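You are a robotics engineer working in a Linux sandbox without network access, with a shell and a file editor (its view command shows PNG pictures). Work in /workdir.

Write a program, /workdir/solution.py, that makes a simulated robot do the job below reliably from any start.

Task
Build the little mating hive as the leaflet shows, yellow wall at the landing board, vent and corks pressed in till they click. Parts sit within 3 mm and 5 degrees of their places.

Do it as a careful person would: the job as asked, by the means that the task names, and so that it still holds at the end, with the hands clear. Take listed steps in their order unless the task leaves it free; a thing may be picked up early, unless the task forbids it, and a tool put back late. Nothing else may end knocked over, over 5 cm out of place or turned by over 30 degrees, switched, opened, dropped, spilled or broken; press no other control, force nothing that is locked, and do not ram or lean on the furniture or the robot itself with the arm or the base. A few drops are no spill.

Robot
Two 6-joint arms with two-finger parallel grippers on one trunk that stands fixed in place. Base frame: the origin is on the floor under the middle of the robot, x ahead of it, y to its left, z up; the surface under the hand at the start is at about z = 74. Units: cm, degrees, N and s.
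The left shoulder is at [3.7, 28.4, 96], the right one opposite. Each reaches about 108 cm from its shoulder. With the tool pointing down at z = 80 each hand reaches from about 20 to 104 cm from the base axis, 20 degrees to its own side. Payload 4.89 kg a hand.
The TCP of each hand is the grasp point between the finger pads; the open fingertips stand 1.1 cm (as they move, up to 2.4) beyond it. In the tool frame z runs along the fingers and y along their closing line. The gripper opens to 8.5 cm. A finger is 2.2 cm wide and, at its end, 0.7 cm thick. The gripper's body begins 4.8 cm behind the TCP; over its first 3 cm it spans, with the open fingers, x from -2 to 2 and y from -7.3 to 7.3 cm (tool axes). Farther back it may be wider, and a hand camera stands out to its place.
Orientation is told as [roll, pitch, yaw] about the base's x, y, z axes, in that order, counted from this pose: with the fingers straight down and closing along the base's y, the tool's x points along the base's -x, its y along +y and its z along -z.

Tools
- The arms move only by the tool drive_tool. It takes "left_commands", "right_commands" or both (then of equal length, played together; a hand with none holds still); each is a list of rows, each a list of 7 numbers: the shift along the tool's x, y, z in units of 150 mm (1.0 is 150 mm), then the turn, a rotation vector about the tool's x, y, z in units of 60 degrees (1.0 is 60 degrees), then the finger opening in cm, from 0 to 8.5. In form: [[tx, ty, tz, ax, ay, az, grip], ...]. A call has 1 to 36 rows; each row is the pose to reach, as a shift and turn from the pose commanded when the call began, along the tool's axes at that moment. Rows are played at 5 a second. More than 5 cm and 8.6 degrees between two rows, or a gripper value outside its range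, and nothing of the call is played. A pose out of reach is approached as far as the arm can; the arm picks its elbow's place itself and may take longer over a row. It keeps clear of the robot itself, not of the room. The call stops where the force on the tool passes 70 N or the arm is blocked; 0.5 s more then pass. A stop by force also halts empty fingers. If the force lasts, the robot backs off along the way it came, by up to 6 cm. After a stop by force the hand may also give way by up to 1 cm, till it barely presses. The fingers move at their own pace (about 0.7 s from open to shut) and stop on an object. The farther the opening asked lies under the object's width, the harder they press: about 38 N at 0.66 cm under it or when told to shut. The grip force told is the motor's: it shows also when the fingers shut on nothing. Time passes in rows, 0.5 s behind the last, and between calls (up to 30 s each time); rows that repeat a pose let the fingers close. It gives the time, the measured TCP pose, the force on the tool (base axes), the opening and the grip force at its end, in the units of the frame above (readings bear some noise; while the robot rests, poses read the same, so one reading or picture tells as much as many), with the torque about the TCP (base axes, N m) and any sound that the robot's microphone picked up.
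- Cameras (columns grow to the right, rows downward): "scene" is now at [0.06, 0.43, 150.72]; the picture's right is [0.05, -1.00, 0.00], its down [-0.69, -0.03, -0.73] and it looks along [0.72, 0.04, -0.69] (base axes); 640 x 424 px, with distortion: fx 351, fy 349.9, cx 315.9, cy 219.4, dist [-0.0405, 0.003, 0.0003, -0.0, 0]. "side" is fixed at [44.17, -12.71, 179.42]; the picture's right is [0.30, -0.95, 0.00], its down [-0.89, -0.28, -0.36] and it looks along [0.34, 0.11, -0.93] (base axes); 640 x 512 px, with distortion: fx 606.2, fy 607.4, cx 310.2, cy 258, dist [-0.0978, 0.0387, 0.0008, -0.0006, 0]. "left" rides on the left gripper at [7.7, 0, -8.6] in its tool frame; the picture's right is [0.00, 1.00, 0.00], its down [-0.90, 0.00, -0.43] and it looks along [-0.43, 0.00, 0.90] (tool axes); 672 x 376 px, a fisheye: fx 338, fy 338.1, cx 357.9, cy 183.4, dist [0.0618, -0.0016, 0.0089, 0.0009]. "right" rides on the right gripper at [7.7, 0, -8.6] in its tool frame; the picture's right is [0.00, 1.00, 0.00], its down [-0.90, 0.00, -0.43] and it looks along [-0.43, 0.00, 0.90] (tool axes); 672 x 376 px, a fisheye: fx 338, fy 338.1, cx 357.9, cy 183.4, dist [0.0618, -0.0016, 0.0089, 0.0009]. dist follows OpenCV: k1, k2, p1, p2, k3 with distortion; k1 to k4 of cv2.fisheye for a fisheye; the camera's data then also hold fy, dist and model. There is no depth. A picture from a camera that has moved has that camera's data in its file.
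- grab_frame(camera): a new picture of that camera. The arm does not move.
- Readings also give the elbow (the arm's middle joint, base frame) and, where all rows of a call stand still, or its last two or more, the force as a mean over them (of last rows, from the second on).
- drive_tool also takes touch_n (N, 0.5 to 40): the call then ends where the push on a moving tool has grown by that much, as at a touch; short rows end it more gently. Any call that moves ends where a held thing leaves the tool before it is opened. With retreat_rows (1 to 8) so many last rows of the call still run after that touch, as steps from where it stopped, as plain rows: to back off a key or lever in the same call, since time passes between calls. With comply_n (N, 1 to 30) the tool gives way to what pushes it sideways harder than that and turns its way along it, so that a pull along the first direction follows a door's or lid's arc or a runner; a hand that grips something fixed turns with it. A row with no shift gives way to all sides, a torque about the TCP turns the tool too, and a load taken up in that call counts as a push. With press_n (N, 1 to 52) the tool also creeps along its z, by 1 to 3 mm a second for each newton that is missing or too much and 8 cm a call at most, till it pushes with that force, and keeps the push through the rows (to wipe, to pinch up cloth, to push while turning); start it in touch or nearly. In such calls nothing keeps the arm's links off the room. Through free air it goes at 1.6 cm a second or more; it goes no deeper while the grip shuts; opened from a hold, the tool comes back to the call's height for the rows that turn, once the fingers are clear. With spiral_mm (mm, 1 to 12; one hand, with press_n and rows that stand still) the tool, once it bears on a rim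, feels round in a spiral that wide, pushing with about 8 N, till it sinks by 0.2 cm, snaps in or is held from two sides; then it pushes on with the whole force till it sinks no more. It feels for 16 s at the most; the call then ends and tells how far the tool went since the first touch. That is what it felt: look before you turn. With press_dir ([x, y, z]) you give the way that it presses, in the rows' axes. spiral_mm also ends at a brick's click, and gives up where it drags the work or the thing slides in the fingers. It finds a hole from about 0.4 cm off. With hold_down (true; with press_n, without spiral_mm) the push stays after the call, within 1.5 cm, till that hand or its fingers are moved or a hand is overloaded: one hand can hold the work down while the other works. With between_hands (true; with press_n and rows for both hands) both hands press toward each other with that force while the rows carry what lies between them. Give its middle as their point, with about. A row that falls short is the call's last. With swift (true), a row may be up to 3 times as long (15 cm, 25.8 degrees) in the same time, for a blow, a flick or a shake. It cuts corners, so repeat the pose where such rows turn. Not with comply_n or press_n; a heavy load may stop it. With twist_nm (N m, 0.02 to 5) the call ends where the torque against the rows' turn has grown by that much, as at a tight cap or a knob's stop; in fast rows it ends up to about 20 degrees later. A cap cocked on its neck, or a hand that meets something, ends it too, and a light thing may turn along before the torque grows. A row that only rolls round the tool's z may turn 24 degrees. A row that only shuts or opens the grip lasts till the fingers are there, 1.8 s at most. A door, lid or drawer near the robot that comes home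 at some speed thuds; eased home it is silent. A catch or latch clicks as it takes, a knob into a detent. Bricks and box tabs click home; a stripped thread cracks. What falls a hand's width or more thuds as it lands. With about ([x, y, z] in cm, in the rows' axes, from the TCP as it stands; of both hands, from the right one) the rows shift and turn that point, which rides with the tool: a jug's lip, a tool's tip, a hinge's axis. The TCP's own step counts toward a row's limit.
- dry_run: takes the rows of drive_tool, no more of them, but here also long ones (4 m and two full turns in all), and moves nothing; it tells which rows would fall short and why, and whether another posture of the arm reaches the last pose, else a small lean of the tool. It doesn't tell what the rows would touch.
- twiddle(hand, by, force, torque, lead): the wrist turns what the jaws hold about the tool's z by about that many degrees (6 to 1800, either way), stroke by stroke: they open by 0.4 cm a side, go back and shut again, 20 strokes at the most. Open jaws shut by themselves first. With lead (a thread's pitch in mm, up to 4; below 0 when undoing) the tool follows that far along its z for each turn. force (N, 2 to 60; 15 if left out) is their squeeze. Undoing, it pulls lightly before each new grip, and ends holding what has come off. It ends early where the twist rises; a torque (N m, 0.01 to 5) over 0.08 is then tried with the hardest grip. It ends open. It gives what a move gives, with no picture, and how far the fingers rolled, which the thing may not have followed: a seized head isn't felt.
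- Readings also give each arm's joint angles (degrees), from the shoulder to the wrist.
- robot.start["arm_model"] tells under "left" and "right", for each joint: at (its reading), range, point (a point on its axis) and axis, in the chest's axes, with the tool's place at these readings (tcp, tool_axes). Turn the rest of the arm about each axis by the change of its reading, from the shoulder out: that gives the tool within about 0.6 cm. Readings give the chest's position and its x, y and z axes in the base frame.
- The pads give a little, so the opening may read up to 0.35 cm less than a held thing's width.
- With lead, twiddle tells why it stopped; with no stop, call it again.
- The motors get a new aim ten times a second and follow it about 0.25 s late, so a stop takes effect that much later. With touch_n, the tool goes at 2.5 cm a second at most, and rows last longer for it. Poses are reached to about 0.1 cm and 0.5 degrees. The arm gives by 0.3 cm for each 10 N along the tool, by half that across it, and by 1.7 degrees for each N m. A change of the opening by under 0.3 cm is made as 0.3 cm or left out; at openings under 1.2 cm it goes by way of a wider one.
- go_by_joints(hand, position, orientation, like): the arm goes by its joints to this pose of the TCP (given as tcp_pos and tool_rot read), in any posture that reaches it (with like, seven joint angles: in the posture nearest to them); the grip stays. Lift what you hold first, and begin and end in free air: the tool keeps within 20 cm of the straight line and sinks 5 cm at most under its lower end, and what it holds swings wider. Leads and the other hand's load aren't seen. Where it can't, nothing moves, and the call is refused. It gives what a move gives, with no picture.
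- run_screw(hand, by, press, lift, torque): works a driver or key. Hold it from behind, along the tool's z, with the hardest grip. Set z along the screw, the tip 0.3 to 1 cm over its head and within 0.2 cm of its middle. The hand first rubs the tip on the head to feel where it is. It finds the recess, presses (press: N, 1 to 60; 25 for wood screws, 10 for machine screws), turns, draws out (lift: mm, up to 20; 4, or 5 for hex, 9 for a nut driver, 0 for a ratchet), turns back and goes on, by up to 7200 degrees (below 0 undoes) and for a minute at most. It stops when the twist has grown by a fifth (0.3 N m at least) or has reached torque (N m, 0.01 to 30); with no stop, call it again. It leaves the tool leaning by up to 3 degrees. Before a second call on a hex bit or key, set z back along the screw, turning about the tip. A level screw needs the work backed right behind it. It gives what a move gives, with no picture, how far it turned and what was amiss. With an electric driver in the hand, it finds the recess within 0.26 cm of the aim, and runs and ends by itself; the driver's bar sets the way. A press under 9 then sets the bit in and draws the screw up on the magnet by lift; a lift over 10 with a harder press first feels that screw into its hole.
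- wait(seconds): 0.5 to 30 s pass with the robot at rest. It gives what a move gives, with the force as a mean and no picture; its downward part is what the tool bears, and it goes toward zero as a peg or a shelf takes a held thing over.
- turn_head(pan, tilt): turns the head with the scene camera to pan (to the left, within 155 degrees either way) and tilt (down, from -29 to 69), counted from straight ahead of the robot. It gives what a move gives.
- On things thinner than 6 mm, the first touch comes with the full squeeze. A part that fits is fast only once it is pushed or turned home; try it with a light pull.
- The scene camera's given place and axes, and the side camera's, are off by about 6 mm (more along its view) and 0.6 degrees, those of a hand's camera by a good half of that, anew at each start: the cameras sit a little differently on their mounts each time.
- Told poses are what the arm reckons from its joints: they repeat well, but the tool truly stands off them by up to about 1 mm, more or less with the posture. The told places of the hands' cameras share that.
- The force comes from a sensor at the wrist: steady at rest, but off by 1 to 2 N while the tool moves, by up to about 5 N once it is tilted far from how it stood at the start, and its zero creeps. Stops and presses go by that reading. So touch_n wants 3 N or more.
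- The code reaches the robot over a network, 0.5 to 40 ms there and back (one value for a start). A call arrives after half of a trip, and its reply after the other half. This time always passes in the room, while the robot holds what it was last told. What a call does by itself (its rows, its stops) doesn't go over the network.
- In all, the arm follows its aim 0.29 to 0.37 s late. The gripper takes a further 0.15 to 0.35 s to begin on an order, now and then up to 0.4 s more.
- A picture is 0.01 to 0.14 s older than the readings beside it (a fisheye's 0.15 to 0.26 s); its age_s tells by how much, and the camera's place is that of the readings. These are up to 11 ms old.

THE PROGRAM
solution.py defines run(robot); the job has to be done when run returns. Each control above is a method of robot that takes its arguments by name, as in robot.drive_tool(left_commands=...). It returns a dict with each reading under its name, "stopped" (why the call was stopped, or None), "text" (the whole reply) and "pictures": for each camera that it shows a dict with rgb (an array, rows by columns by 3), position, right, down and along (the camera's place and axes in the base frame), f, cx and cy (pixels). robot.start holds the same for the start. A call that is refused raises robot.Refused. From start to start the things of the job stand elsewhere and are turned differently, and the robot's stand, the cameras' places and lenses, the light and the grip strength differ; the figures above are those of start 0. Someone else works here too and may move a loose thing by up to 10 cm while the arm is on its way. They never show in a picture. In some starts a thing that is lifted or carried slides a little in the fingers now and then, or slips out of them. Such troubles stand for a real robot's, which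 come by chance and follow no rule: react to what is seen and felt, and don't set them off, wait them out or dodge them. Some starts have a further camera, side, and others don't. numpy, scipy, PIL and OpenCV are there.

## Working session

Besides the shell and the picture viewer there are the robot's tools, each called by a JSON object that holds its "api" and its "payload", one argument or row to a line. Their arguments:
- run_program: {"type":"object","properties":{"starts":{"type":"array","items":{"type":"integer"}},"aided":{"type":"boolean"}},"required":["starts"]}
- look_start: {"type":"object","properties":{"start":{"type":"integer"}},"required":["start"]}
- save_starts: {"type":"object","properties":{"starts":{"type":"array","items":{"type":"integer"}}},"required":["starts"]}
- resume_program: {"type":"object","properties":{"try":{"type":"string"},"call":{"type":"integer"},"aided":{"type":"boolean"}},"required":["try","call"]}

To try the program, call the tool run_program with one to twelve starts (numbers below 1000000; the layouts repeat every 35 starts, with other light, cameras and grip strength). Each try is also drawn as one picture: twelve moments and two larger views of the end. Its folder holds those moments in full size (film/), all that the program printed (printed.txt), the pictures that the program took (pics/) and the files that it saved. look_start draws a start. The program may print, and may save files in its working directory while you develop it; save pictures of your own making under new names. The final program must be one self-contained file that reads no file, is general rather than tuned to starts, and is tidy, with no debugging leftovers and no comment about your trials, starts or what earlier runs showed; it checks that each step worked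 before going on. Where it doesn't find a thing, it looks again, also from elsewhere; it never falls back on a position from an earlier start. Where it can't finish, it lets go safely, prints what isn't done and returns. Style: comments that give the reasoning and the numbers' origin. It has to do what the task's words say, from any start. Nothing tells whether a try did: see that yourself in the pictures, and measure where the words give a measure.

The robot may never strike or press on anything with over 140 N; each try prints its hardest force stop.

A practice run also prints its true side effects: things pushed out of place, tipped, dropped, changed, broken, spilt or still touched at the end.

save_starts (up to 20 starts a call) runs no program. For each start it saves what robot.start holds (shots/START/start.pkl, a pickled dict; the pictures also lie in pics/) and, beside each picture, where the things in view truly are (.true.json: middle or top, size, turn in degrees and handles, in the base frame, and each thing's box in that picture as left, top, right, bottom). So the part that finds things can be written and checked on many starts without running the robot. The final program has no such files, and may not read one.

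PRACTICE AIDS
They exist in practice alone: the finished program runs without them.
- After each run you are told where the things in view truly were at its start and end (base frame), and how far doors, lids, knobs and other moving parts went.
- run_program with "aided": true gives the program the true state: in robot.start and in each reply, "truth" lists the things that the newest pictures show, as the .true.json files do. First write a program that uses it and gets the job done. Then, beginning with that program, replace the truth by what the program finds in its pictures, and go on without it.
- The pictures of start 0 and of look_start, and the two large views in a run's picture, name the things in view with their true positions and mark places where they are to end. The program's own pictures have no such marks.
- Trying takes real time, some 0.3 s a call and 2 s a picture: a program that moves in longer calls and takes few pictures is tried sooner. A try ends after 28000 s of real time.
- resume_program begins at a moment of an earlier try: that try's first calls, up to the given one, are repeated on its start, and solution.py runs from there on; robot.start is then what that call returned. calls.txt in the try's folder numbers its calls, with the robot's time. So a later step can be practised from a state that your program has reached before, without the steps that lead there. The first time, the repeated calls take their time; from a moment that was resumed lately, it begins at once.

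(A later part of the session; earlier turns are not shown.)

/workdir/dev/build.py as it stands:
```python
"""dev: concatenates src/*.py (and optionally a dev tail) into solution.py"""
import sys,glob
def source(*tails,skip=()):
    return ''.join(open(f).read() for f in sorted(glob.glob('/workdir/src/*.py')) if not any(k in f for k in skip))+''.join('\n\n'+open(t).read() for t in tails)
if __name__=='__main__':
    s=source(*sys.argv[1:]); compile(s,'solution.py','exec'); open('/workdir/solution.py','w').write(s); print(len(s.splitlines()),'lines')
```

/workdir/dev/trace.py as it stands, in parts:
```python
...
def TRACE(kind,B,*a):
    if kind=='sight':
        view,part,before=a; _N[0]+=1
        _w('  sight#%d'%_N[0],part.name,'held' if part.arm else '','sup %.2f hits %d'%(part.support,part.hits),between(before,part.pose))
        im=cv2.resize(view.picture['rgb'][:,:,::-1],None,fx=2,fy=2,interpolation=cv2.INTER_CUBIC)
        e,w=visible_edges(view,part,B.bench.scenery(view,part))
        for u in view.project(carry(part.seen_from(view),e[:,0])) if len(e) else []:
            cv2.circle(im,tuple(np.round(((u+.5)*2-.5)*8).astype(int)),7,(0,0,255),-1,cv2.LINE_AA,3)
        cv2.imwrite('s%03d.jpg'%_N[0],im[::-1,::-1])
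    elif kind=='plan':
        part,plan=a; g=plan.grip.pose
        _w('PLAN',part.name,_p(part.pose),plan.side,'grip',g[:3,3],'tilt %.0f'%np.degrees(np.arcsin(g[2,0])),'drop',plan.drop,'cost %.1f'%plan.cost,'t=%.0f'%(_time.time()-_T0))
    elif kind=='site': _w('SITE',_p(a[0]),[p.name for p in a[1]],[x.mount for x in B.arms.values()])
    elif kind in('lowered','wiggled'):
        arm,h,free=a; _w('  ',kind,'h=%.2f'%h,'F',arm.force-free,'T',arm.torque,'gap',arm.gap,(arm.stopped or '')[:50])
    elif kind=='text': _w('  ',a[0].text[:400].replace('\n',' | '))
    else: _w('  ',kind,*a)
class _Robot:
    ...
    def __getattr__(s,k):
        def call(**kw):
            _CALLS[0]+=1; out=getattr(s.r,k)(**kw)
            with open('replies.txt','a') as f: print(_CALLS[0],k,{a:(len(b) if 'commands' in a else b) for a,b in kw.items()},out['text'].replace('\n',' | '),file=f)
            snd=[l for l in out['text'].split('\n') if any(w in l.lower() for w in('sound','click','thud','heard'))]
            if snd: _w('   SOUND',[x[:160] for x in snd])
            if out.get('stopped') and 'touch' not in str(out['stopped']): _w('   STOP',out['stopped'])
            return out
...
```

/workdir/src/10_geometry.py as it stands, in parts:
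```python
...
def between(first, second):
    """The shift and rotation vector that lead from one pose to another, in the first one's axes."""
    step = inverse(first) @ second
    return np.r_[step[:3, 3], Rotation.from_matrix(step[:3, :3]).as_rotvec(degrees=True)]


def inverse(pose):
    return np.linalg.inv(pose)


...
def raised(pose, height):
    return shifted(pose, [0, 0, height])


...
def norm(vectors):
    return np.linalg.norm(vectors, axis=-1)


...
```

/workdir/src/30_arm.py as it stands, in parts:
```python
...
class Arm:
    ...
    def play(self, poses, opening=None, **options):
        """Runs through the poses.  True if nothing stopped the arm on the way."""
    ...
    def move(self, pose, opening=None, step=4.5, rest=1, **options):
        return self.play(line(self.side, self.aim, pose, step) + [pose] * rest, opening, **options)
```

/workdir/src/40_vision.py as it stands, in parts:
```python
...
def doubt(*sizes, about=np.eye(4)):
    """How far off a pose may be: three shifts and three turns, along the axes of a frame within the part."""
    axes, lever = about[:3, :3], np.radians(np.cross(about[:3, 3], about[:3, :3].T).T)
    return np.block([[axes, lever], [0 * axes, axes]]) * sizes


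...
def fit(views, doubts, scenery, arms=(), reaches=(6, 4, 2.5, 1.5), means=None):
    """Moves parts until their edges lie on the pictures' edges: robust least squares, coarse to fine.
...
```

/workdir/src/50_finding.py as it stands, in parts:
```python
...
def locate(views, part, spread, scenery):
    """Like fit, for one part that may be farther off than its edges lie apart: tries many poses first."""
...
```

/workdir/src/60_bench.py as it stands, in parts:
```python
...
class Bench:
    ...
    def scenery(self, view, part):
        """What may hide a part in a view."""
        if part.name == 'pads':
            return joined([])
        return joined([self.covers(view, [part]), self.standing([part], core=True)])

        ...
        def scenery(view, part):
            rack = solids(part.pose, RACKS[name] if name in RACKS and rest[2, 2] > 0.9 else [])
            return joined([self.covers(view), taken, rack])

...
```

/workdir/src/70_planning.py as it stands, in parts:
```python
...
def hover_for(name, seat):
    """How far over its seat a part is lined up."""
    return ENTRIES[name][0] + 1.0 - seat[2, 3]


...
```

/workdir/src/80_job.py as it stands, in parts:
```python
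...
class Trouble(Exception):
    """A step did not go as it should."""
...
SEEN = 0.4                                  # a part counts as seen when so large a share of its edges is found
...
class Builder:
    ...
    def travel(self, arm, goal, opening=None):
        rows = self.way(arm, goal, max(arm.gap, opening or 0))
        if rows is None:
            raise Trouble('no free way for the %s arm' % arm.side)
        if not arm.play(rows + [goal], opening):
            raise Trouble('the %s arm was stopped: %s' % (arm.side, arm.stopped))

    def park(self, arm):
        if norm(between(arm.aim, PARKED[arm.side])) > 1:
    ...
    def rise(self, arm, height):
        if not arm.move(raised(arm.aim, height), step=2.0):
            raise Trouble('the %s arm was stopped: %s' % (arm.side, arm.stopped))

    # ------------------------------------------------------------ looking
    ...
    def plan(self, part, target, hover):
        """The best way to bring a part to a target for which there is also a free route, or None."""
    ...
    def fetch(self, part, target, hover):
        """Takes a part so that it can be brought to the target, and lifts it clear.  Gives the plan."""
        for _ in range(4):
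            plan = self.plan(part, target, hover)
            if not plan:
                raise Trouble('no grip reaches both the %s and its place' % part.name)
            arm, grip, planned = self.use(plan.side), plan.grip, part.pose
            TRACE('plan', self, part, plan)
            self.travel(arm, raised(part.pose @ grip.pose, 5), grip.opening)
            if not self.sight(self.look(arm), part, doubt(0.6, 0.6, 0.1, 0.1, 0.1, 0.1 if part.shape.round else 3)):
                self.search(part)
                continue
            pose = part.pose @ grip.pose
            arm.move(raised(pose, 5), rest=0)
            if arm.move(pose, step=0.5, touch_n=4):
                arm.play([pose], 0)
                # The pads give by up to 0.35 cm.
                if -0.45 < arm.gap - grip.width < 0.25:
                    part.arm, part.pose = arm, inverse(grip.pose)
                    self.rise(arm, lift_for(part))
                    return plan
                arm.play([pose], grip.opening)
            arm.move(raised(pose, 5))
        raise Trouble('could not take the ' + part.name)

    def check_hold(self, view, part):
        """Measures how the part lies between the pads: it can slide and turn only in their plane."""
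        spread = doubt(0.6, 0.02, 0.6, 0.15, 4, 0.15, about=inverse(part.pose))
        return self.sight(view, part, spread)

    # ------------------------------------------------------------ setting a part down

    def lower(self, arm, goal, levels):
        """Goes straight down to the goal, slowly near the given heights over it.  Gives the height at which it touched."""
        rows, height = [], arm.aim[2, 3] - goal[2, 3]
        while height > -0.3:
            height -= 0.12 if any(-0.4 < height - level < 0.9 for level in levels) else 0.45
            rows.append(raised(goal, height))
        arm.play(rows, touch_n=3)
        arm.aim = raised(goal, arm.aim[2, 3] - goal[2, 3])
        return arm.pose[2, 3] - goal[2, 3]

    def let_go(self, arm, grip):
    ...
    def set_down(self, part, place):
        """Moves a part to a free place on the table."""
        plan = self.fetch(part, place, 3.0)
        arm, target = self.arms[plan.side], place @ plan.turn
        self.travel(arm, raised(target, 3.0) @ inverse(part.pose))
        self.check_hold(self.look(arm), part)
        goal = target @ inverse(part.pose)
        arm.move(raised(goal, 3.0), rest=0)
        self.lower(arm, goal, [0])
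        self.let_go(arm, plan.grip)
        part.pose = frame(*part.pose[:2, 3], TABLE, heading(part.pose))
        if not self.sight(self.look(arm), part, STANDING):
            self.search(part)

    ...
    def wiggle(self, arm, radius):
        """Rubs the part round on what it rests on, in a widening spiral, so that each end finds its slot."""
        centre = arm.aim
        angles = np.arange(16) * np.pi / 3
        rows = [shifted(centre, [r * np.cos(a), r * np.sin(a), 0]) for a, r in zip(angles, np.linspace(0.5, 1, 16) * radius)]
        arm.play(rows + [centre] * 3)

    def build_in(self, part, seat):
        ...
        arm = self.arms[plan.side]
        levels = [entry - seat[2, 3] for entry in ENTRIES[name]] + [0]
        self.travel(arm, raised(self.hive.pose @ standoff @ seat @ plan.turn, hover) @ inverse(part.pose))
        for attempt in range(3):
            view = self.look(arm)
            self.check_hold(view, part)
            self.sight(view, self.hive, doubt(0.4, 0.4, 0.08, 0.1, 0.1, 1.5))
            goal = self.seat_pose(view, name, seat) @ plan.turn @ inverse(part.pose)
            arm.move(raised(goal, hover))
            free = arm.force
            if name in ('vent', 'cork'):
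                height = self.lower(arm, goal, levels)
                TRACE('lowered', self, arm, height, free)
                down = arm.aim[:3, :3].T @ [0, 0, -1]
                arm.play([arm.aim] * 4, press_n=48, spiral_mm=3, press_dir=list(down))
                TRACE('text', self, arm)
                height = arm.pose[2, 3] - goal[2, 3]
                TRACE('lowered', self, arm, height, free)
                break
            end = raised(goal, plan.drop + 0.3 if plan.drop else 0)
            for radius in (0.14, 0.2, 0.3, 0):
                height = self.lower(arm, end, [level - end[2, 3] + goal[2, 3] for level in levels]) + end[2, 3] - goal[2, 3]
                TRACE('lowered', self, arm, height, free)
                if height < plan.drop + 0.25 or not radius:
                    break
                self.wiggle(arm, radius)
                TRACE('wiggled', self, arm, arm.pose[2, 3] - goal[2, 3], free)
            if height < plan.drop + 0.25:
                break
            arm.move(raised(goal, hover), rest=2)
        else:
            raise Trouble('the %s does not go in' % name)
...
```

```bash
cd /workdir; cat runs/010_start3/log.txt | cut -c1-330; wc -l solution.py src/*
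```

```text
 18 SITE (66.00 11.00 74.00 y-90.0) ['vent'] [array([ 0.05,  0.12, -0.05, -0.21, -0.07, -0.08]), array([-0.03, -0.06,  0.76,  0.08,  0.01, -0.08])]
 18 PLAN vent (65.56 18.53 74.02 y0.0) right grip [0.   0.   3.42] tilt 0 drop 0 cost 0.0 t=64
 20   sight#1 vent  sup 0.54 hits 60 [ 0.03 -0.03  0.07 -0.   -0.02  0.  ]
 26   sight#2 vent held sup 0.47 hits 40 [-0.1  -0.   -0.11 -0.01  4.95  0.  ]
 28    STOP stopped in row 14 (right hand): the force on the tool changed by as much as was asked; the commanded pose now lies on the row's line, as far along as the tool got
 31   sight#3 vent  sup 0.53 hits 59 [-0.02  0.04  0.01 -0.   -0.    0.  ]
 32 PLAN floor (87.86 3.67 73.91 y-95.9) left grip [-10.47  -5.67  13.  ] tilt 0 drop 0 cost 0.0 t=106
 34   sight#4 floor  sup 0.78 hits 645 [ 0.01 -0.01 -0.    0.02 -0.12 -0.06]
 40   sight#5 floor held sup 0.71 hits 452 [-0.08 -0.12 -0.12 -0.62  0.33 -0.01]
 42    STOP stopped in row 14 (left hand): the force on the tool changed by as much as was asked; the commanded pose now lies on the row's line, as far along as the tool got
 45   sight#6 floor  sup 0.76 hits 631 [-0.04  0.06 -0.07  0.02 -0.02 -0.05]
 46 PLAN vent (64.03 -22.49 74.01 y-0.2) right grip [0.   0.   3.42] tilt 0 drop 0 cost 0.0 t=135
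 48   sight#7 vent  sup 0.62 hits 72 [-0.01 -0.04  0.05  0.01 -0.02  0.  ]
 54   sight#8 vent held sup 0.46 hits 40 [ 0.1   0.04 -0.33  1.48 -2.62  0.  ]
 54   sight#9 floor  sup 0.71 hits 249 [ 0.01  0.03 -0.02 -0.11  0.05  0.04]
 56    STOP stopped in row 14 (right hand): the force on the tool changed by as much as was asked; the commanded pose now lies on the row's line, as far along as the tool got
 56    lowered h=-0.04 F [ 0.1 -0.7  1. ] T [ 0.05 -0.03  0.01] gap 1.56 stopped in row 14 (right hand): the force on the t
 57    time_s: 156.0 | left_tcp_pos: [37.94, 53.95, 108.04] | left_tool_rot: [-0.1, -0.1, -0.1] | left_contact_force: [0.0, -0.6, 0.1] | left_mean force: [0.25, -0.55, 0.15] | left_wrist_torque: [0.1, -0.01, -0.01] | left_finger_gap: 4.41 | left_grasp_force: 0.1 | left_joint angles: [-43.8, -24.7, 0.0, 118.2, 93.5, 89.8, -43.9] 
 57    lowered h=-0.12 F [-0.83 -1.85  7.93] T [-0.13 -0.13  0.01] gap 1.56 
 60   sight#10 floor  sup 0.70 hits 387 [-0.05  0.06  0.05  0.01  0.02 -0.16]
 60   sight#11 vent  sup 0.76 hits 73 [-0.03 -0.02  0.13  1.09 -0.2   0.  ]
 60 PLAN end wall (77.81 -19.93 74.35 y-180.0) right grip [0.   0.   8.83] tilt 0 drop 0 cost 0.2 t=183
 62   sight#12 end wall  sup 0.60 hits 48 [ 0.09 -0.01  0.14  0.   -0.   -0.34]
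 68   sight#13 end wall held sup 0.68 hits 40 [ 0.36 -0.01  0.79  0.02  0.65 -0.12]
 68   sight#14 floor  sup 0.77 hits 528 [ 0.01 -0.04 -0.02 -0.03 -0.03 -0.13]
 70    STOP stopped in row 4 (right hand): the force on the tool changed by as much as was asked; the commanded pose now lies on the row's line, as far along as the tool got
 70    lowered h=12.27 F [ 0.  -0.2  0.5] T [-0.07 -0.02  0.  ] gap 0.99 stopped in row 4 (right hand): the force on the to
 71    wiggled h=12.32 F [ 0.28 -1.61  0.69] T [ 0.02 -0.14 -0.03] gap 0.99 
 72    STOP stopped in row 3 (right hand): the force on the tool changed by as much as was asked; the commanded pose now lies on the row's line, as far along as the tool got
 72    lowered h=12.27 F [-0.4 -1.3  0.7] T [-0.03 -0.12 -0.04] gap 0.99 stopped in row 3 (right hand): the force on the to
 73    wiggled h=12.28 F [-0.13 -1.01 -0.03] T [-0.04  0.02 -0.03] gap 0.99 
 74    STOP stopped in row 4 (right hand): the force on the tool changed by as much as was asked; the commanded pose now lies on the row's line, as far along as the tool got
 74    lowered h=12.24 F [ 0.1 -0.8  0.4] T [-0.05 -0.1  -0.03] gap 0.99 stopped in row 4 (right hand): the force on the to
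 75    wiggled h=12.24 F [-0.25 -1.36  0.4 ] T [-0.01  0.05 -0.04] gap 0.99 
 76    STOP stopped in row 4 (right hand): the force on the tool changed by as much as was asked; the commanded pose now lies on the row's line, as far along as the tool got
 76    lowered h=12.17 F [-0.2 -1.1  0.2] T [ 0.04 -0.04 -0.03] gap 0.99 stopped in row 4 (right hand): the force on the to
 78   sight#15 end wall held sup 0.67 hits 43 [-0.05 -0.   -0.02  0.   -0.84 -0.06]
 78   sight#16 floor  sup 0.81 hits 578 [-0.04  0.03  0.04 -0.04 -0.01  0.4 ]
 80    STOP stopped in row 9 (right hand): the force on the tool changed by as much as was asked; the commanded pose now lies on the row's line, as far along as the tool got
 80    lowered h=12.13 F [-0.6 -0.6  0.9] T [-0.09 -0.1  -0.04] gap 0.99 stopped in row 9 (right hand): the force on the to
 81    wiggled h=12.18 F [-0.79 -0.6   1.13] T [ 0.04  0.01 -0.01] gap 0.99 
 82    STOP stopped in row 4 (right hand): the force on the tool changed by as much as was asked; the commanded pose now lies on the row's line, as far along as the tool got
 82    lowered h=12.07 F [-0.5 -0.8  0. ] T [ 0.02 -0.04 -0.03] gap 0.99 stopped in row 4 (right hand): the force on the to
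 83    wiggled h=12.10 F [-1.05 -0.98  1.45] T [-0.02 -0.02 -0.03] gap 0.99 
 84    STOP stopped in row 3 (right hand): the force on the tool changed by as much as was asked; the commanded pose now lies on the row's line, as far along as the tool got
 84    lowered h=12.08 F [ 0.1 -1.4  1.1] T [-0.03 -0.02 -0.07] gap 0.99 stopped in row 3 (right hand): the force on the to
 85    wiggled h=12.07 F [-0.5  -0.37  0.67] T [-0.04 -0.01 -0.03] gap 0.99 
 86    STOP stopped in row 4 (right hand): the force on the tool changed by as much as was asked; the commanded pose now lies on the row's line, as far along as the tool got
 86    lowered h=11.98 F [-1.3 -0.3  0.3] T [ 0.   -0.09 -0.03] gap 0.99 stopped in row 4 (right hand): the force on the to
 88   sight#17 end wall held sup 0.69 hits 43 [ 0.    0.02 -0.02 -0.04  0.    0.03]
 88   sight#18 floor  sup 0.79 hits 538 [-0.07  0.02 -0.04 -0.01 -0.03  0.45]
 90    STOP stopped in row 10 (right hand): the force on the tool changed by as much as was asked; the commanded pose now lies on the row's line, as far along as the tool got
 90    lowered h=12.14 F [ 1.1 -1.4  1.7] T [ 0.02 -0.03 -0.05] gap 0.99 stopped in row 10 (right hand): the force on the t
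 91    wiggled h=12.17 F [ 0.42 -1.35  2.32] T [-0.04 -0.05 -0.07] gap 0.99 
 92    STOP stopped in row 4 (right hand): the force on the tool changed by as much as was asked; the commanded pose now lies on the row's line, as far along as the tool got
 92    lowered h=12.08 F [ 0.8 -0.1  1.2] T [-0.01  0.04 -0.03] gap 0.99 stopped in row 4 (right hand): the force on the to
 93    wiggled h=12.14 F [ 0.37 -0.33  1.56] T [-0.1   0.07 -0.05] gap 0.99 
 94    STOP stopped in row 4 (right hand): the force on the tool changed by as much as was asked; the commanded pose now lies on the row's line, as far along as the tool got
 94    lowered h=12.03 F [ 1.4 -1.3  0.9] T [-0.02 -0.03 -0.08] gap 0.99 stopped in row 4 (right hand): the force on the to
 95    wiggled h=12.06 F [ 0.39 -0.67  1.68] T [-0.04  0.03 -0.05] gap 0.99 
 96    STOP stopped in row 34 (right hand): the force on the tool changed by as much as was asked; the commanded pose now lies on the row's line, as far along as the tool got
 96    lowered h=0.16 F [ 0.2 -0.2  1.6] T [0.06 0.02 0.01] gap 0.99 stopped in row 34 (right hand): the force on the t
 99   sight#19 floor  sup 0.70 hits 479 [-0.13  0.01  0.08  0.03 -0.03  0.33]
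 99   sight#20 end wall  sup 0.76 hits 49 [-0.    0.    0.29  0.    0.    0.5 ]
 99 PLAN end wall (90.60 -19.93 74.37 y180.0) right grip [ 0.63 -0.    9.03] tilt -15 drop 0 cost 1.0 t=286
101   sight#21 end wall  sup 0.65 hits 59 [ 0.01 -0.03  0.11  0.    0.   -0.04]
107   sight#22 end wall held sup 0.60 hits 57 [ 0.38 -0.05 -0.88 -0.07  1.5  -0.1 ]
107   sight#23 floor  sup 0.76 hits 460 [-0.03 -0.   -0.16  0.04 -0.01  0.01]
109    STOP stopped in row 6 (right hand): the force on the tool changed by as much as was asked; the commanded pose now lies on the row's line, as far along as the tool got
109    lowered h=12.60 F [ 0.1 -1.6  1. ] T [ 0.1  -0.02 -0.01] gap 0.99 stopped in row 6 (right hand): the force on the to
110    wiggled h=12.60 F [ 0.02 -0.32 -0.04] T [ 0.04  0.03 -0.03] gap 0.99 
111    STOP stopped in row 5 (right hand): the force on the tool changed by as much as was asked; the commanded pose now lies on the row's line, as far along as the tool got
111    lowered h=12.42 F [ 0.  -0.7  0. ] T [-0.02  0.04 -0.05] gap 0.99 stopped in row 5 (right hand): the force on the to
112    wiggled h=12.47 F [ 0.03 -0.51  0.1 ] T [0.1  0.06 0.  ] gap 0.99 
113    STOP stopped in row 4 (right hand): the force on the tool changed by as much as was asked; the commanded pose now lies on the row's line, as far along as the tool got
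113    lowered h=12.31 F [0.8 0.  0.9] T [ 0.09  0.02 -0.01] gap 0.99 stopped in row 4 (right hand): the force on the to
114    wiggled h=12.28 F [-0.55  0.75 -0.53] T [0.15 0.04 0.04] gap 0.99 
115    STOP stopped in row 33 (right hand): the force on the tool changed by as much as was asked; the commanded pose now lies on the row's line, as far along as the tool got
115    lowered h=0.52 F [-0.4  0.3  1.4] T [ 0.02 -0.01 -0.01] gap 0.99 stopped in row 33 (right hand): the force on the t
117   sight#24 end wall held sup 0.60 hits 56 [ 0.01  0.03 -0.08  0.03  0.13  0.04]
117   sight#25 floor  sup 0.76 hits 432 [-0.16  0.03 -0.02  0.07  0.03  1.19]
119    STOP stopped in row 7 (right hand): the force on the tool changed by as much as was asked; the commanded pose now lies on the row's line, as far along as the tool got
119    lowered h=12.39 F [-0.6 -1.  -0.1] T [-0.05 -0.01 -0.05] gap 0.99 stopped in row 7 (right hand): the force on the to
120    wiggled h=12.50 F [-0.22 -0.24  1.1 ] T [ 0.06  0.   -0.02] gap 0.99 
121    STOP stopped in row 4 (right hand): the force on the tool changed by as much as was asked; the commanded pose now lies on the row's line, as far along as the tool got
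121    lowered h=12.37 F [-0.1 -1.   0.6] T [ 0.12  0.03 -0.01] gap 0.99 stopped in row 4 (right hand): the force on the to
122    wiggled h=12.39 F [ 0.03 -0.35  0.57] T [0.13 0.06 0.  ] gap 0.99 
123    STOP stopped in row 5 (right hand): the force on the tool changed by as much as was asked; the commanded pose now lies on the row's line, as far along as the tool got
123    lowered h=12.21 F [-0.3  0.   1.9] T [ 0.13 -0.15 -0.02] gap 0.99 stopped in row 5 (right hand): the force on the to
124    wiggled h=12.22 F [-0.19  0.18  0.63] T [ 0.04  0.02 -0.02] gap 0.99 
125    STOP stopped in row 33 (right hand): the force on the tool changed by as much as was asked; the commanded pose now lies on the row's line, as far along as the tool got
125    lowered h=0.47 F [-0.4 -0.6  2.2] T [ 0.14 -0.06  0.  ] gap 0.99 stopped in row 33 (right hand): the force on the t
127   sight#26 end wall held sup 0.60 hits 56 [-0.05  0.    0.02 -0.   -0.23  0.01]
127   sight#27 floor  sup 0.77 hits 439 [-0.2   0.08 -0.02 -0.04  0.    1.08]
129    STOP stopped in row 7 (right hand): the force on the tool changed by as much as was asked; the commanded pose now lies on the row's line, as far along as the tool got
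129    lowered h=12.42 F [-0.6 -0.5  0.7] T [ 0.03 -0.01 -0.02] gap 0.99 stopped in row 7 (right hand): the force on the to
130    wiggled h=12.47 F [-0.66  0.35  0.26] T [ 0.07  0.03 -0.02] gap 0.99 
131    STOP stopped in row 4 (right hand): the force on the tool changed by as much as was asked; the commanded pose now lies on the row's line, as far along as the tool got
131    lowered h=12.36 F [-0.1  0.1  0.5] T [ 0.02 -0.11 -0.07] gap 0.99 stopped in row 4 (right hand): the force on the to
132    wiggled h=12.37 F [-1.05  0.45  0.11] T [ 0.02 -0.03 -0.02] gap 0.99 
133    STOP stopped in row 4 (right hand): the force on the tool changed by as much as was asked; the commanded pose now lies on the row's line, as far along as the tool got
133    lowered h=12.25 F [-0.9  1.1  1.1] T [ 0.06 -0.02 -0.04] gap 0.99 stopped in row 4 (right hand): the force on the to
134    wiggled h=12.25 F [-0.58  0.4  -0.22] T [ 0.06  0.05 -0.01] gap 0.99 
135    STOP stopped in row 32 (right hand): the force on the tool changed by as much as was asked; the commanded pose now lies on the row's line, as far along as the tool got
135    lowered h=0.49 F [-0.7  0.7  1. ] T [ 0.01 -0.01 -0.03] gap 0.99 stopped in row 32 (right hand): the force on the t
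136 END t=405
  1391 solution.py
    15 src/00_head.py
   127 src/10_geometry.py
   133 src/20_parts.py
   138 src/30_arm.py
   152 src/40_vision.py
   167 src/50_finding.py
   119 src/60_bench.py
   232 src/70_planning.py
   267 src/80_job.py
  2741 total
```

```bash
cd /workdir && grep -E "^(56|57) " runs/010_start3/replies.txt | sed 's/left_[a-z_ ]*: [^|]*|//g' | cut -c1-1500; ./py dev/mont.py tmp/m.png 3 0.45 runs/010_start3/s0{02,08,09,11,12,13,20,22,23}.jpg; ./py -c "
import cv2
im=cv2.imread('tmp/m.png'); print(im.shape)"; sed -n 1,30p dev/mont.py
```

```text
56 drive_tool {'right_commands': 14, 'touch_n': 3} time_s: 138.7 |         right_tcp_pos: [66.15, 14.46, 78.62] | right_tool_rot: [0.2, 2.9, 30.2] | right_contact_force: [0.0, -0.5, 1.2] | right_wrist_torque: [0.05, -0.03, 0.01] | right_finger_gap: 1.56 | right_grasp_force: 37.8 | right_joint angles: [33.7, 58.7, 0.0, 53.5, 109.3, 89.6, 3.5] | right_elbow: [35.79, -21.21, 118.1] | right joints allow a turn about the tool's z of: [170.0, -170.0] | chest position: [-0.0, 0.0, 96.0] | chest axes: [[1.0, 0.0, 0.0], [0.0, 1.0, 0.0], [0.0, 0.0, 1.0]] | head pan, tilt: [2.9, 42.0] | stopped in row 14 (right hand): the force on the tool changed by as much as was asked; the commanded pose now lies on the row's line, as far along as the tool got
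57 drive_tool {'right_commands': 4, 'press_n': 48, 'spiral_mm': 3, 'press_dir': [np.float64(-0.05365549172736012), np.float64(-0.0018111603666536098), np.float64(0.9985578640747972)]} time_s: 156.0 |          right_tcp_pos: [66.17, 14.56, 78.54] | right_tool_rot: [-0.1, 2.8, 28.9] | right_contact_force: [0.1, -7.1, 10.9] | right_mean force: [-0.93, -1.65, 8.13] | right_wrist_torque: [-0.13, -0.13, 0.01] | right_finger_gap: 1.56 | right_grasp_force: 37.4 | right_joint angles: [33.9, 58.9, 0.0, 53.2, 109.3, 89.9, 4.9] | right_elbow: [35.79, -21.12, 118.0] | right joints allow a turn about the tool's z of: [170.0, -180.0] | the right tool went since the first touch: [0.01, 0.08, -0.05] | chest position: [-0.02, -0.02, 96.0] | chest axes: [[1.0, 0.0, 0.0002], [0.0, 1.0, 0.0002], [-0.0002, -0.0002, 1.0]] | head pan, tilt: [2.9, 42.0]
(1014, 1815, 3)
import sys,cv2,numpy as np
def mont(fs,out='tmp/a.png',cols=2,sc=1.4,flip=True):
    ims=[]
    for f in fs:
        i=cv2.imread(f) if isinstance(f,str) else f
        if flip: i=i[::-1,::-1]
        i=cv2.resize(np.ascontiguousarray(i),None,fx=sc,fy=sc,interpolation=cv2.INTER_CUBIC if sc>1 else cv2.INTER_AREA)
        if isinstance(f,str): cv2.putText(i,f.split('/')[-1],(5,16),0,.5,(0,255,255),1)
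        ims.append(i)
    H=max(i.shape[0] for i in ims);W=max(i.shape[1] for i in ims)
    ims=[np.pad(i,((0,H-i.shape[0]),(0,W-i.shape[1]),(0,0))) for i in ims]
    while len(ims)%cols: ims.append(ims[0]*0)
    cv2.imwrite(out,np.vstack([np.hstack(ims[i:i+cols]) for i in range(0,len(ims),cols)]))
if __name__=='__main__': mont(sys.argv[4:],sys.argv[1],int(sys.argv[2]),float(sys.argv[3]))
```

View /workdir/tmp/m.png

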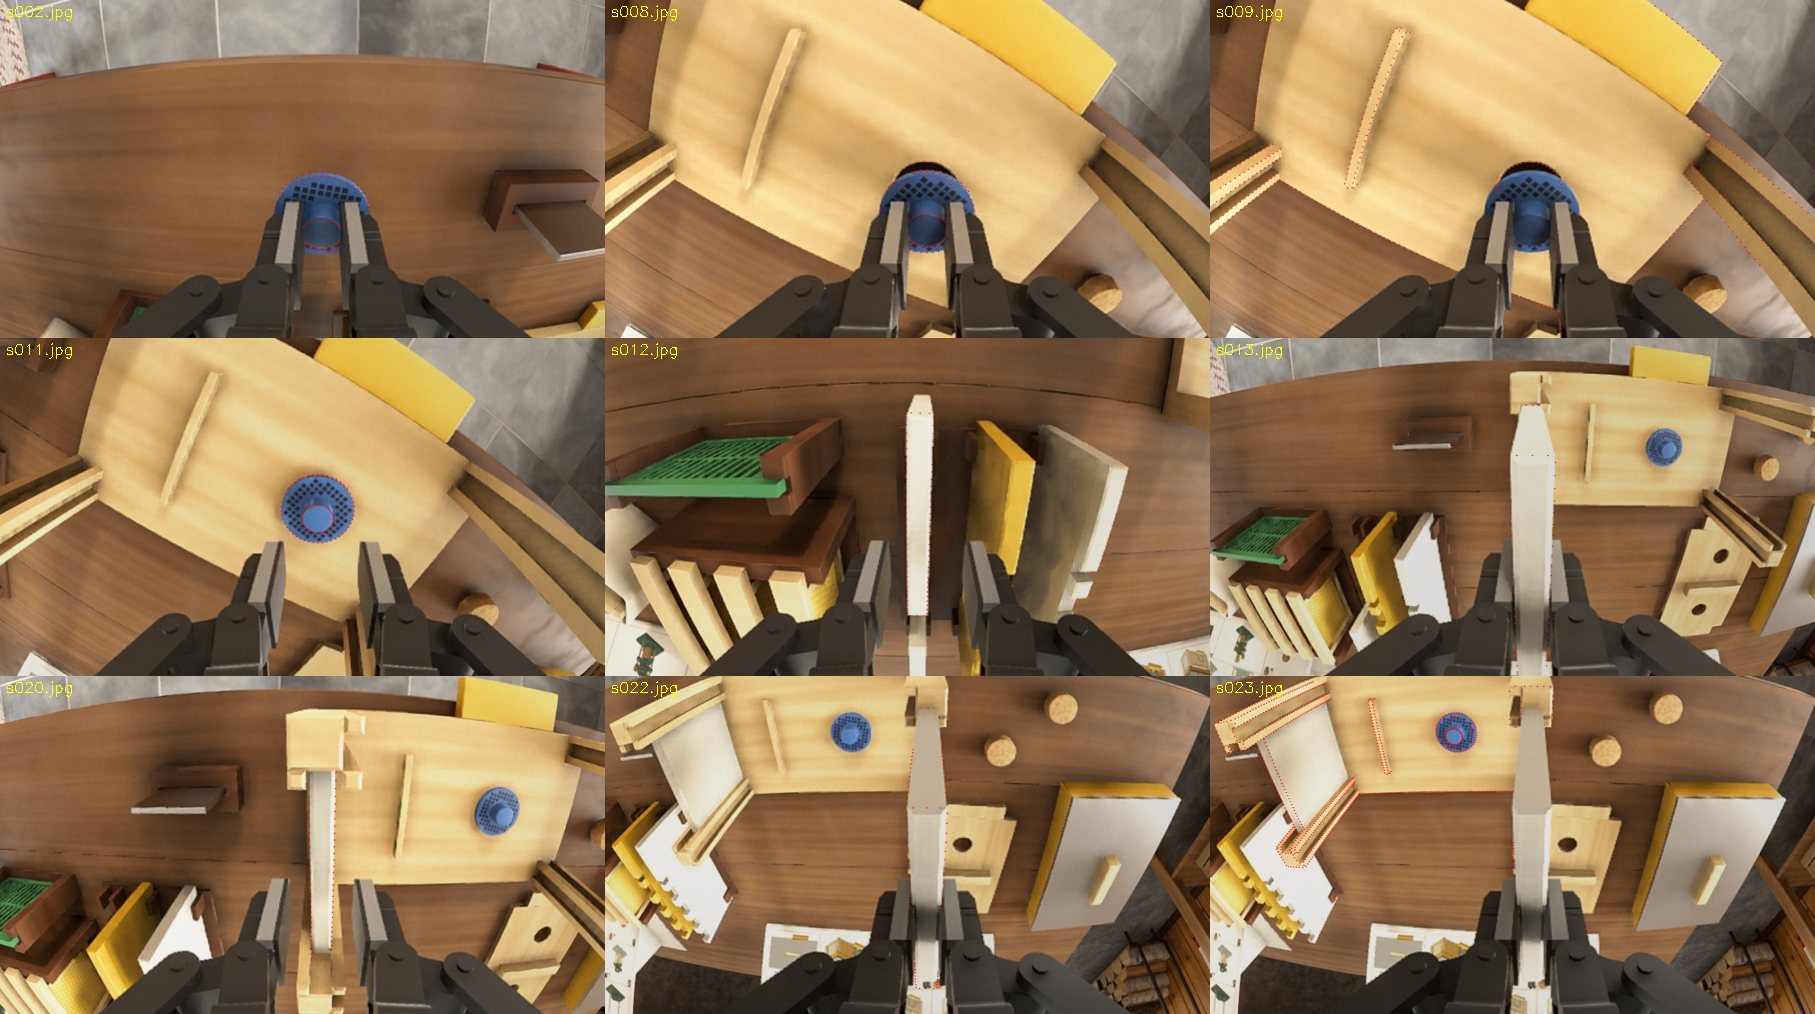

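```bash
cd /workdir && python3 - <<'E'
s=open('src/30_arm.py').read()
s+='''
    def recount(self):
        """In free air the arm stands within 0.1 cm and 0.5 degrees of its aim.  If not, a stop has shifted the aim."""
        error = between(self.aim, self.pose)
        lost = norm(error[:3]) > 0.13 or norm(error[3:]) > 0.6
        if lost:
            self.aim = self.pose
        return lost

    def line_up(self, pose):
        """A short, exact move in free air."""
        for _ in range(2):
            if not self.move(pose, step=2.0) or not self.recount():
                break
'''
open('src/30_arm.py','w').write(s)
s=open('src/70_planning.py').read()
s=s.replace("ENTRIES[name][0] + 1.0 -","ENTRIES[name][0] + 1.6 -")
open('src/70_planning.py','w').write(s)
s=open('src/80_job.py').read()
s=s.replace('''        if not arm.play(rows + [goal], opening):
            raise Trouble('the %s arm was stopped: %s' % (arm.side, arm.stopped))
''','''        if not arm.play(rows + [goal], opening):
            raise Trouble('the %s arm was stopped: %s' % (arm.side, arm.stopped))
        arm.recount()
''')
s=s.replace('''        if not arm.move(raised(arm.aim, height), step=2.0):
            raise Trouble('the %s arm was stopped: %s' % (arm.side, arm.stopped))
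''','''        if not arm.move(raised(arm.aim, height), step=2.0, rest=2):
            raise Trouble('the %s arm was stopped: %s' % (arm.side, arm.stopped))
        arm.recount()
''')
s=s.replace("            arm.move(raised(pose, 5), rest=0)\n","            arm.line_up(raised(pose, 5))\n")
s=s.replace("        arm.move(raised(goal, 3.0), rest=0)\n","        arm.line_up(raised(goal, 3.0))\n")
s=s.replace("            arm.move(raised(goal, hover))\n","            arm.line_up(raised(goal, hover))\n")
a=s.index("    def check_hold"); b=s.index("    # ------------------------------------------------------------ setting a part down")
s=s[:a]+'''    def check_hold(self, view, part):
        """Measures how the part lies between the pads: it can slide and turn only in their plane.

        A wall is seen edge on, which tells little about its depth; so a slide is believed only
        if it explains the picture clearly better than the pose in which the part was taken.
        """
        pads_plane, slid = inverse(part.pose), copy.copy(part)
        before = part.pose
        fit([view], {part: doubt(0.05, 0.03, 0.05, 0.15, 0.3, 0.15, about=pads_plane)}, self.bench.scenery)
        TRACE('sight', self, view, part, before)
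        locate([view], slid, doubt(0.7, 0.03, 0.7, 0.15, 5, 0.15, about=pads_plane), lambda view, _: self.bench.scenery(view, part))
        TRACE('slid', self, '%.2f %d' % (slid.support, slid.hits), between(before, slid.pose))
        if slid.support > 1.2 * part.support:
            part.pose, part.support = slid.pose, slid.support
        return part.support >= SEEN

'''+s[b:]
s=s.replace('''        centre = arm.aim
        angles''','''        centre = raised(arm.aim, -0.22)     # the arm gives 0.03 cm a newton: a push of 4 to 7 N
        angles''')
s=s.replace('''                arm.play([arm.aim] * 4, press_n=48, spiral_mm=3, press_dir=list(down))''','''                arm.play([arm.aim] * 12, press_n=50, press_dir=down.tolist())''')
s=s.replace("plan.drop + 0.25","plan.drop + 0.5")
s=s.replace("while height > -0.3:","while height > -0.5:").replace("plan.drop + 0.3 if plan.drop","plan.drop + 0.5 if plan.drop")
open('src/80_job.py','w').write(s)
s=open('dev/trace.py').read()
s=s.replace("'touch' not in str","'changed by' not in str").replace("(arm.stopped or '')[:50]","(arm.stopped or '')[11:17]").replace("a[0].text[:400].replace('\\n',' | ')","[l for l in a[0].text.split('\\n') if not any(k in l for k in('tcp_pos','joint','elbow','chest','head','torque','rot')) and not l.startswith('left_' if a[0].side=='right' else 'right_')]")
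s=s.replace("im[::-1,::-1])","im)")
open('dev/trace.py','w').write(s)
E
./py dev/build.py dev/trace.py
```

```text
1418 lines
```

{"api": "run_program", "payload": {
  "starts": [3,33]
}}

```text
start 3: the program ran to its end; ended at 309 s after 131 calls; force stops 0; side effects: nuc back is still touched; picture: runs/011_start3/film.png
truly, at the start (base frame, cm): hive floor middle [86.3, 3.8, 80.9], turned -96.0 degrees; yellow front wall middle [84.2, -15.3, 79.3], turned 180.0 degrees; white long wall middle [84.2, -11.1, 79.3], turned -180.0 degrees; end wall middle [77.8, -19.9, 79.3], turned -90.0 degrees; end wall middle [90.6, -19.9, 79.3], turned -90.0 degrees; comb frame middle [87.0, -26.8, 80.0], turned -90.0 degrees; comb frame middle [87.0, -30.4, 80.0], turned -90.0 degrees; comb frame middle [87.0, -34.0, 80.0], turned -90.0 degrees; comb frame middle [87.0, -37.6, 80.0], turned -90.0 degrees; queen excluder middle [75.8, -32.2, 79.4], turned 0.0 degrees; feeder tub middle [85.5, -48.7, 78.7], turned 144.0 degrees; entrance gate middle [65.2, -9.0, 77.2], turned -90.0 degrees; crown board middle [85.8, 26.8, 75.1], turned -2.0 degrees; hive roof middle [83.2, 46.4, 76.9], turned -175.0 degrees; vent insert middle [65.5, 18.5, 75.0], turned -12.0 degrees; cork stopper middle [62.5, 34.8, 75.0], turned -60.0 degrees
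truly, at the end (base frame, cm): hive floor middle [64.7, 11.0, 80.9], turned -90.0 degrees; yellow front wall middle [84.2, -15.3, 79.3], turned 180.0 degrees; white long wall middle [71.9, 11.5, 94.1], turned -90.0 degrees; end wall middle [66.2, 0.5, 80.4], turned -90.0 degrees; end wall middle [66.3, 21.5, 80.4], turned -91.0 degrees; comb frame middle [87.0, -26.8, 80.0], turned -90.0 degrees; comb frame middle [87.0, -30.4, 80.0], turned -90.0 degrees; comb frame middle [87.0, -34.0, 80.0], turned -90.0 degrees; comb frame middle [87.0, -37.6, 80.0], turned -90.0 degrees; queen excluder middle [75.8, -32.2, 79.4], turned 0.0 degrees; feeder tub middle [85.5, -48.7, 78.7], turned 144.0 degrees; entrance gate middle [65.2, -9.0, 77.2], turned -90.0 degrees; crown board middle [85.8, 26.8, 75.1], turned -2.0 degrees; hive roof middle [83.2, 46.4, 76.9], turned -175.0 degrees; vent insert middle [66.2, 14.4, 75.9], turned -12.0 degrees; cork stopper middle [62.5, 34.8, 75.0], turned -60.0 degrees
Not done: the white wall does not go in

start 33: the program ran to its end; ended at 303 s after 121 calls; force stops 0; side effects: nuc back is still touched; picture: runs/011_start33/film.png
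truly, at the start (base frame, cm): hive floor middle [86.4, 13.3, 80.9], turned -86.0 degrees; yellow front wall middle [84.2, -5.3, 79.3], turned 180.0 degrees; white long wall middle [84.2, -1.1, 79.3], turned -180.0 degrees; end wall middle [77.8, -9.9, 79.3], turned -90.0 degrees; end wall middle [90.6, -9.9, 79.3], turned -90.0 degrees; comb frame middle [87.0, -16.8, 80.0], turned -90.0 degrees; comb frame middle [87.0, -20.4, 80.0], turned -90.0 degrees; comb frame middle [87.0, -24.0, 80.0], turned -90.0 degrees; comb frame middle [87.0, -27.6, 80.0], turned -90.0 degrees; queen excluder middle [75.8, -22.2, 79.4], turned 0.0 degrees; feeder tub middle [86.1, -36.8, 78.7], turned 124.0 degrees; entrance gate middle [65.2, 1.0, 77.2], turned -90.0 degrees; crown board middle [89.3, 33.7, 75.1], turned 2.0 degrees; hive roof middle [80.6, 54.1, 76.9], turned -5.0 degrees; vent insert middle [66.3, 41.7, 75.0], turned -1.0 degrees; cork stopper middle [64.0, 26.5, 75.0], turned -85.0 degrees
truly, at the end (base frame, cm): hive floor middle [64.9, -28.5, 80.9], turned -90.0 degrees; yellow front wall middle [84.2, -5.3, 79.3], turned 180.0 degrees; white long wall middle [72.1, -28.4, 93.9], turned -90.0 degrees; end wall middle [66.4, -39.0, 80.4], turned -90.0 degrees; end wall middle [66.3, -18.0, 80.4], turned -90.0 degrees; comb frame middle [87.0, -16.8, 80.0], turned -90.0 degrees; comb frame middle [87.0, -20.4, 80.0], turned -90.0 degrees; comb frame middle [87.0, -24.0, 80.0], turned -90.0 degrees; comb frame middle [87.0, -27.6, 80.0], turned -90.0 degrees; queen excluder middle [75.8, -22.2, 79.4], turned 0.0 degrees; feeder tub middle [86.1, -36.8, 78.7], turned 124.0 degrees; entrance gate middle [65.2, 1.0, 77.2], turned -90.0 degrees; crown board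 middle [89.3, 33.7, 75.1], turned 2.0 degrees; hive roof middle [80.6, 54.1, 76.9], turned -5.0 degrees; vent insert middle [66.4, -25.1, 75.9], turned -8.0 degrees; cork stopper middle [64.0, 26.5, 75.0], turned -85.0 degrees
Not done: the white wall does not go in
```

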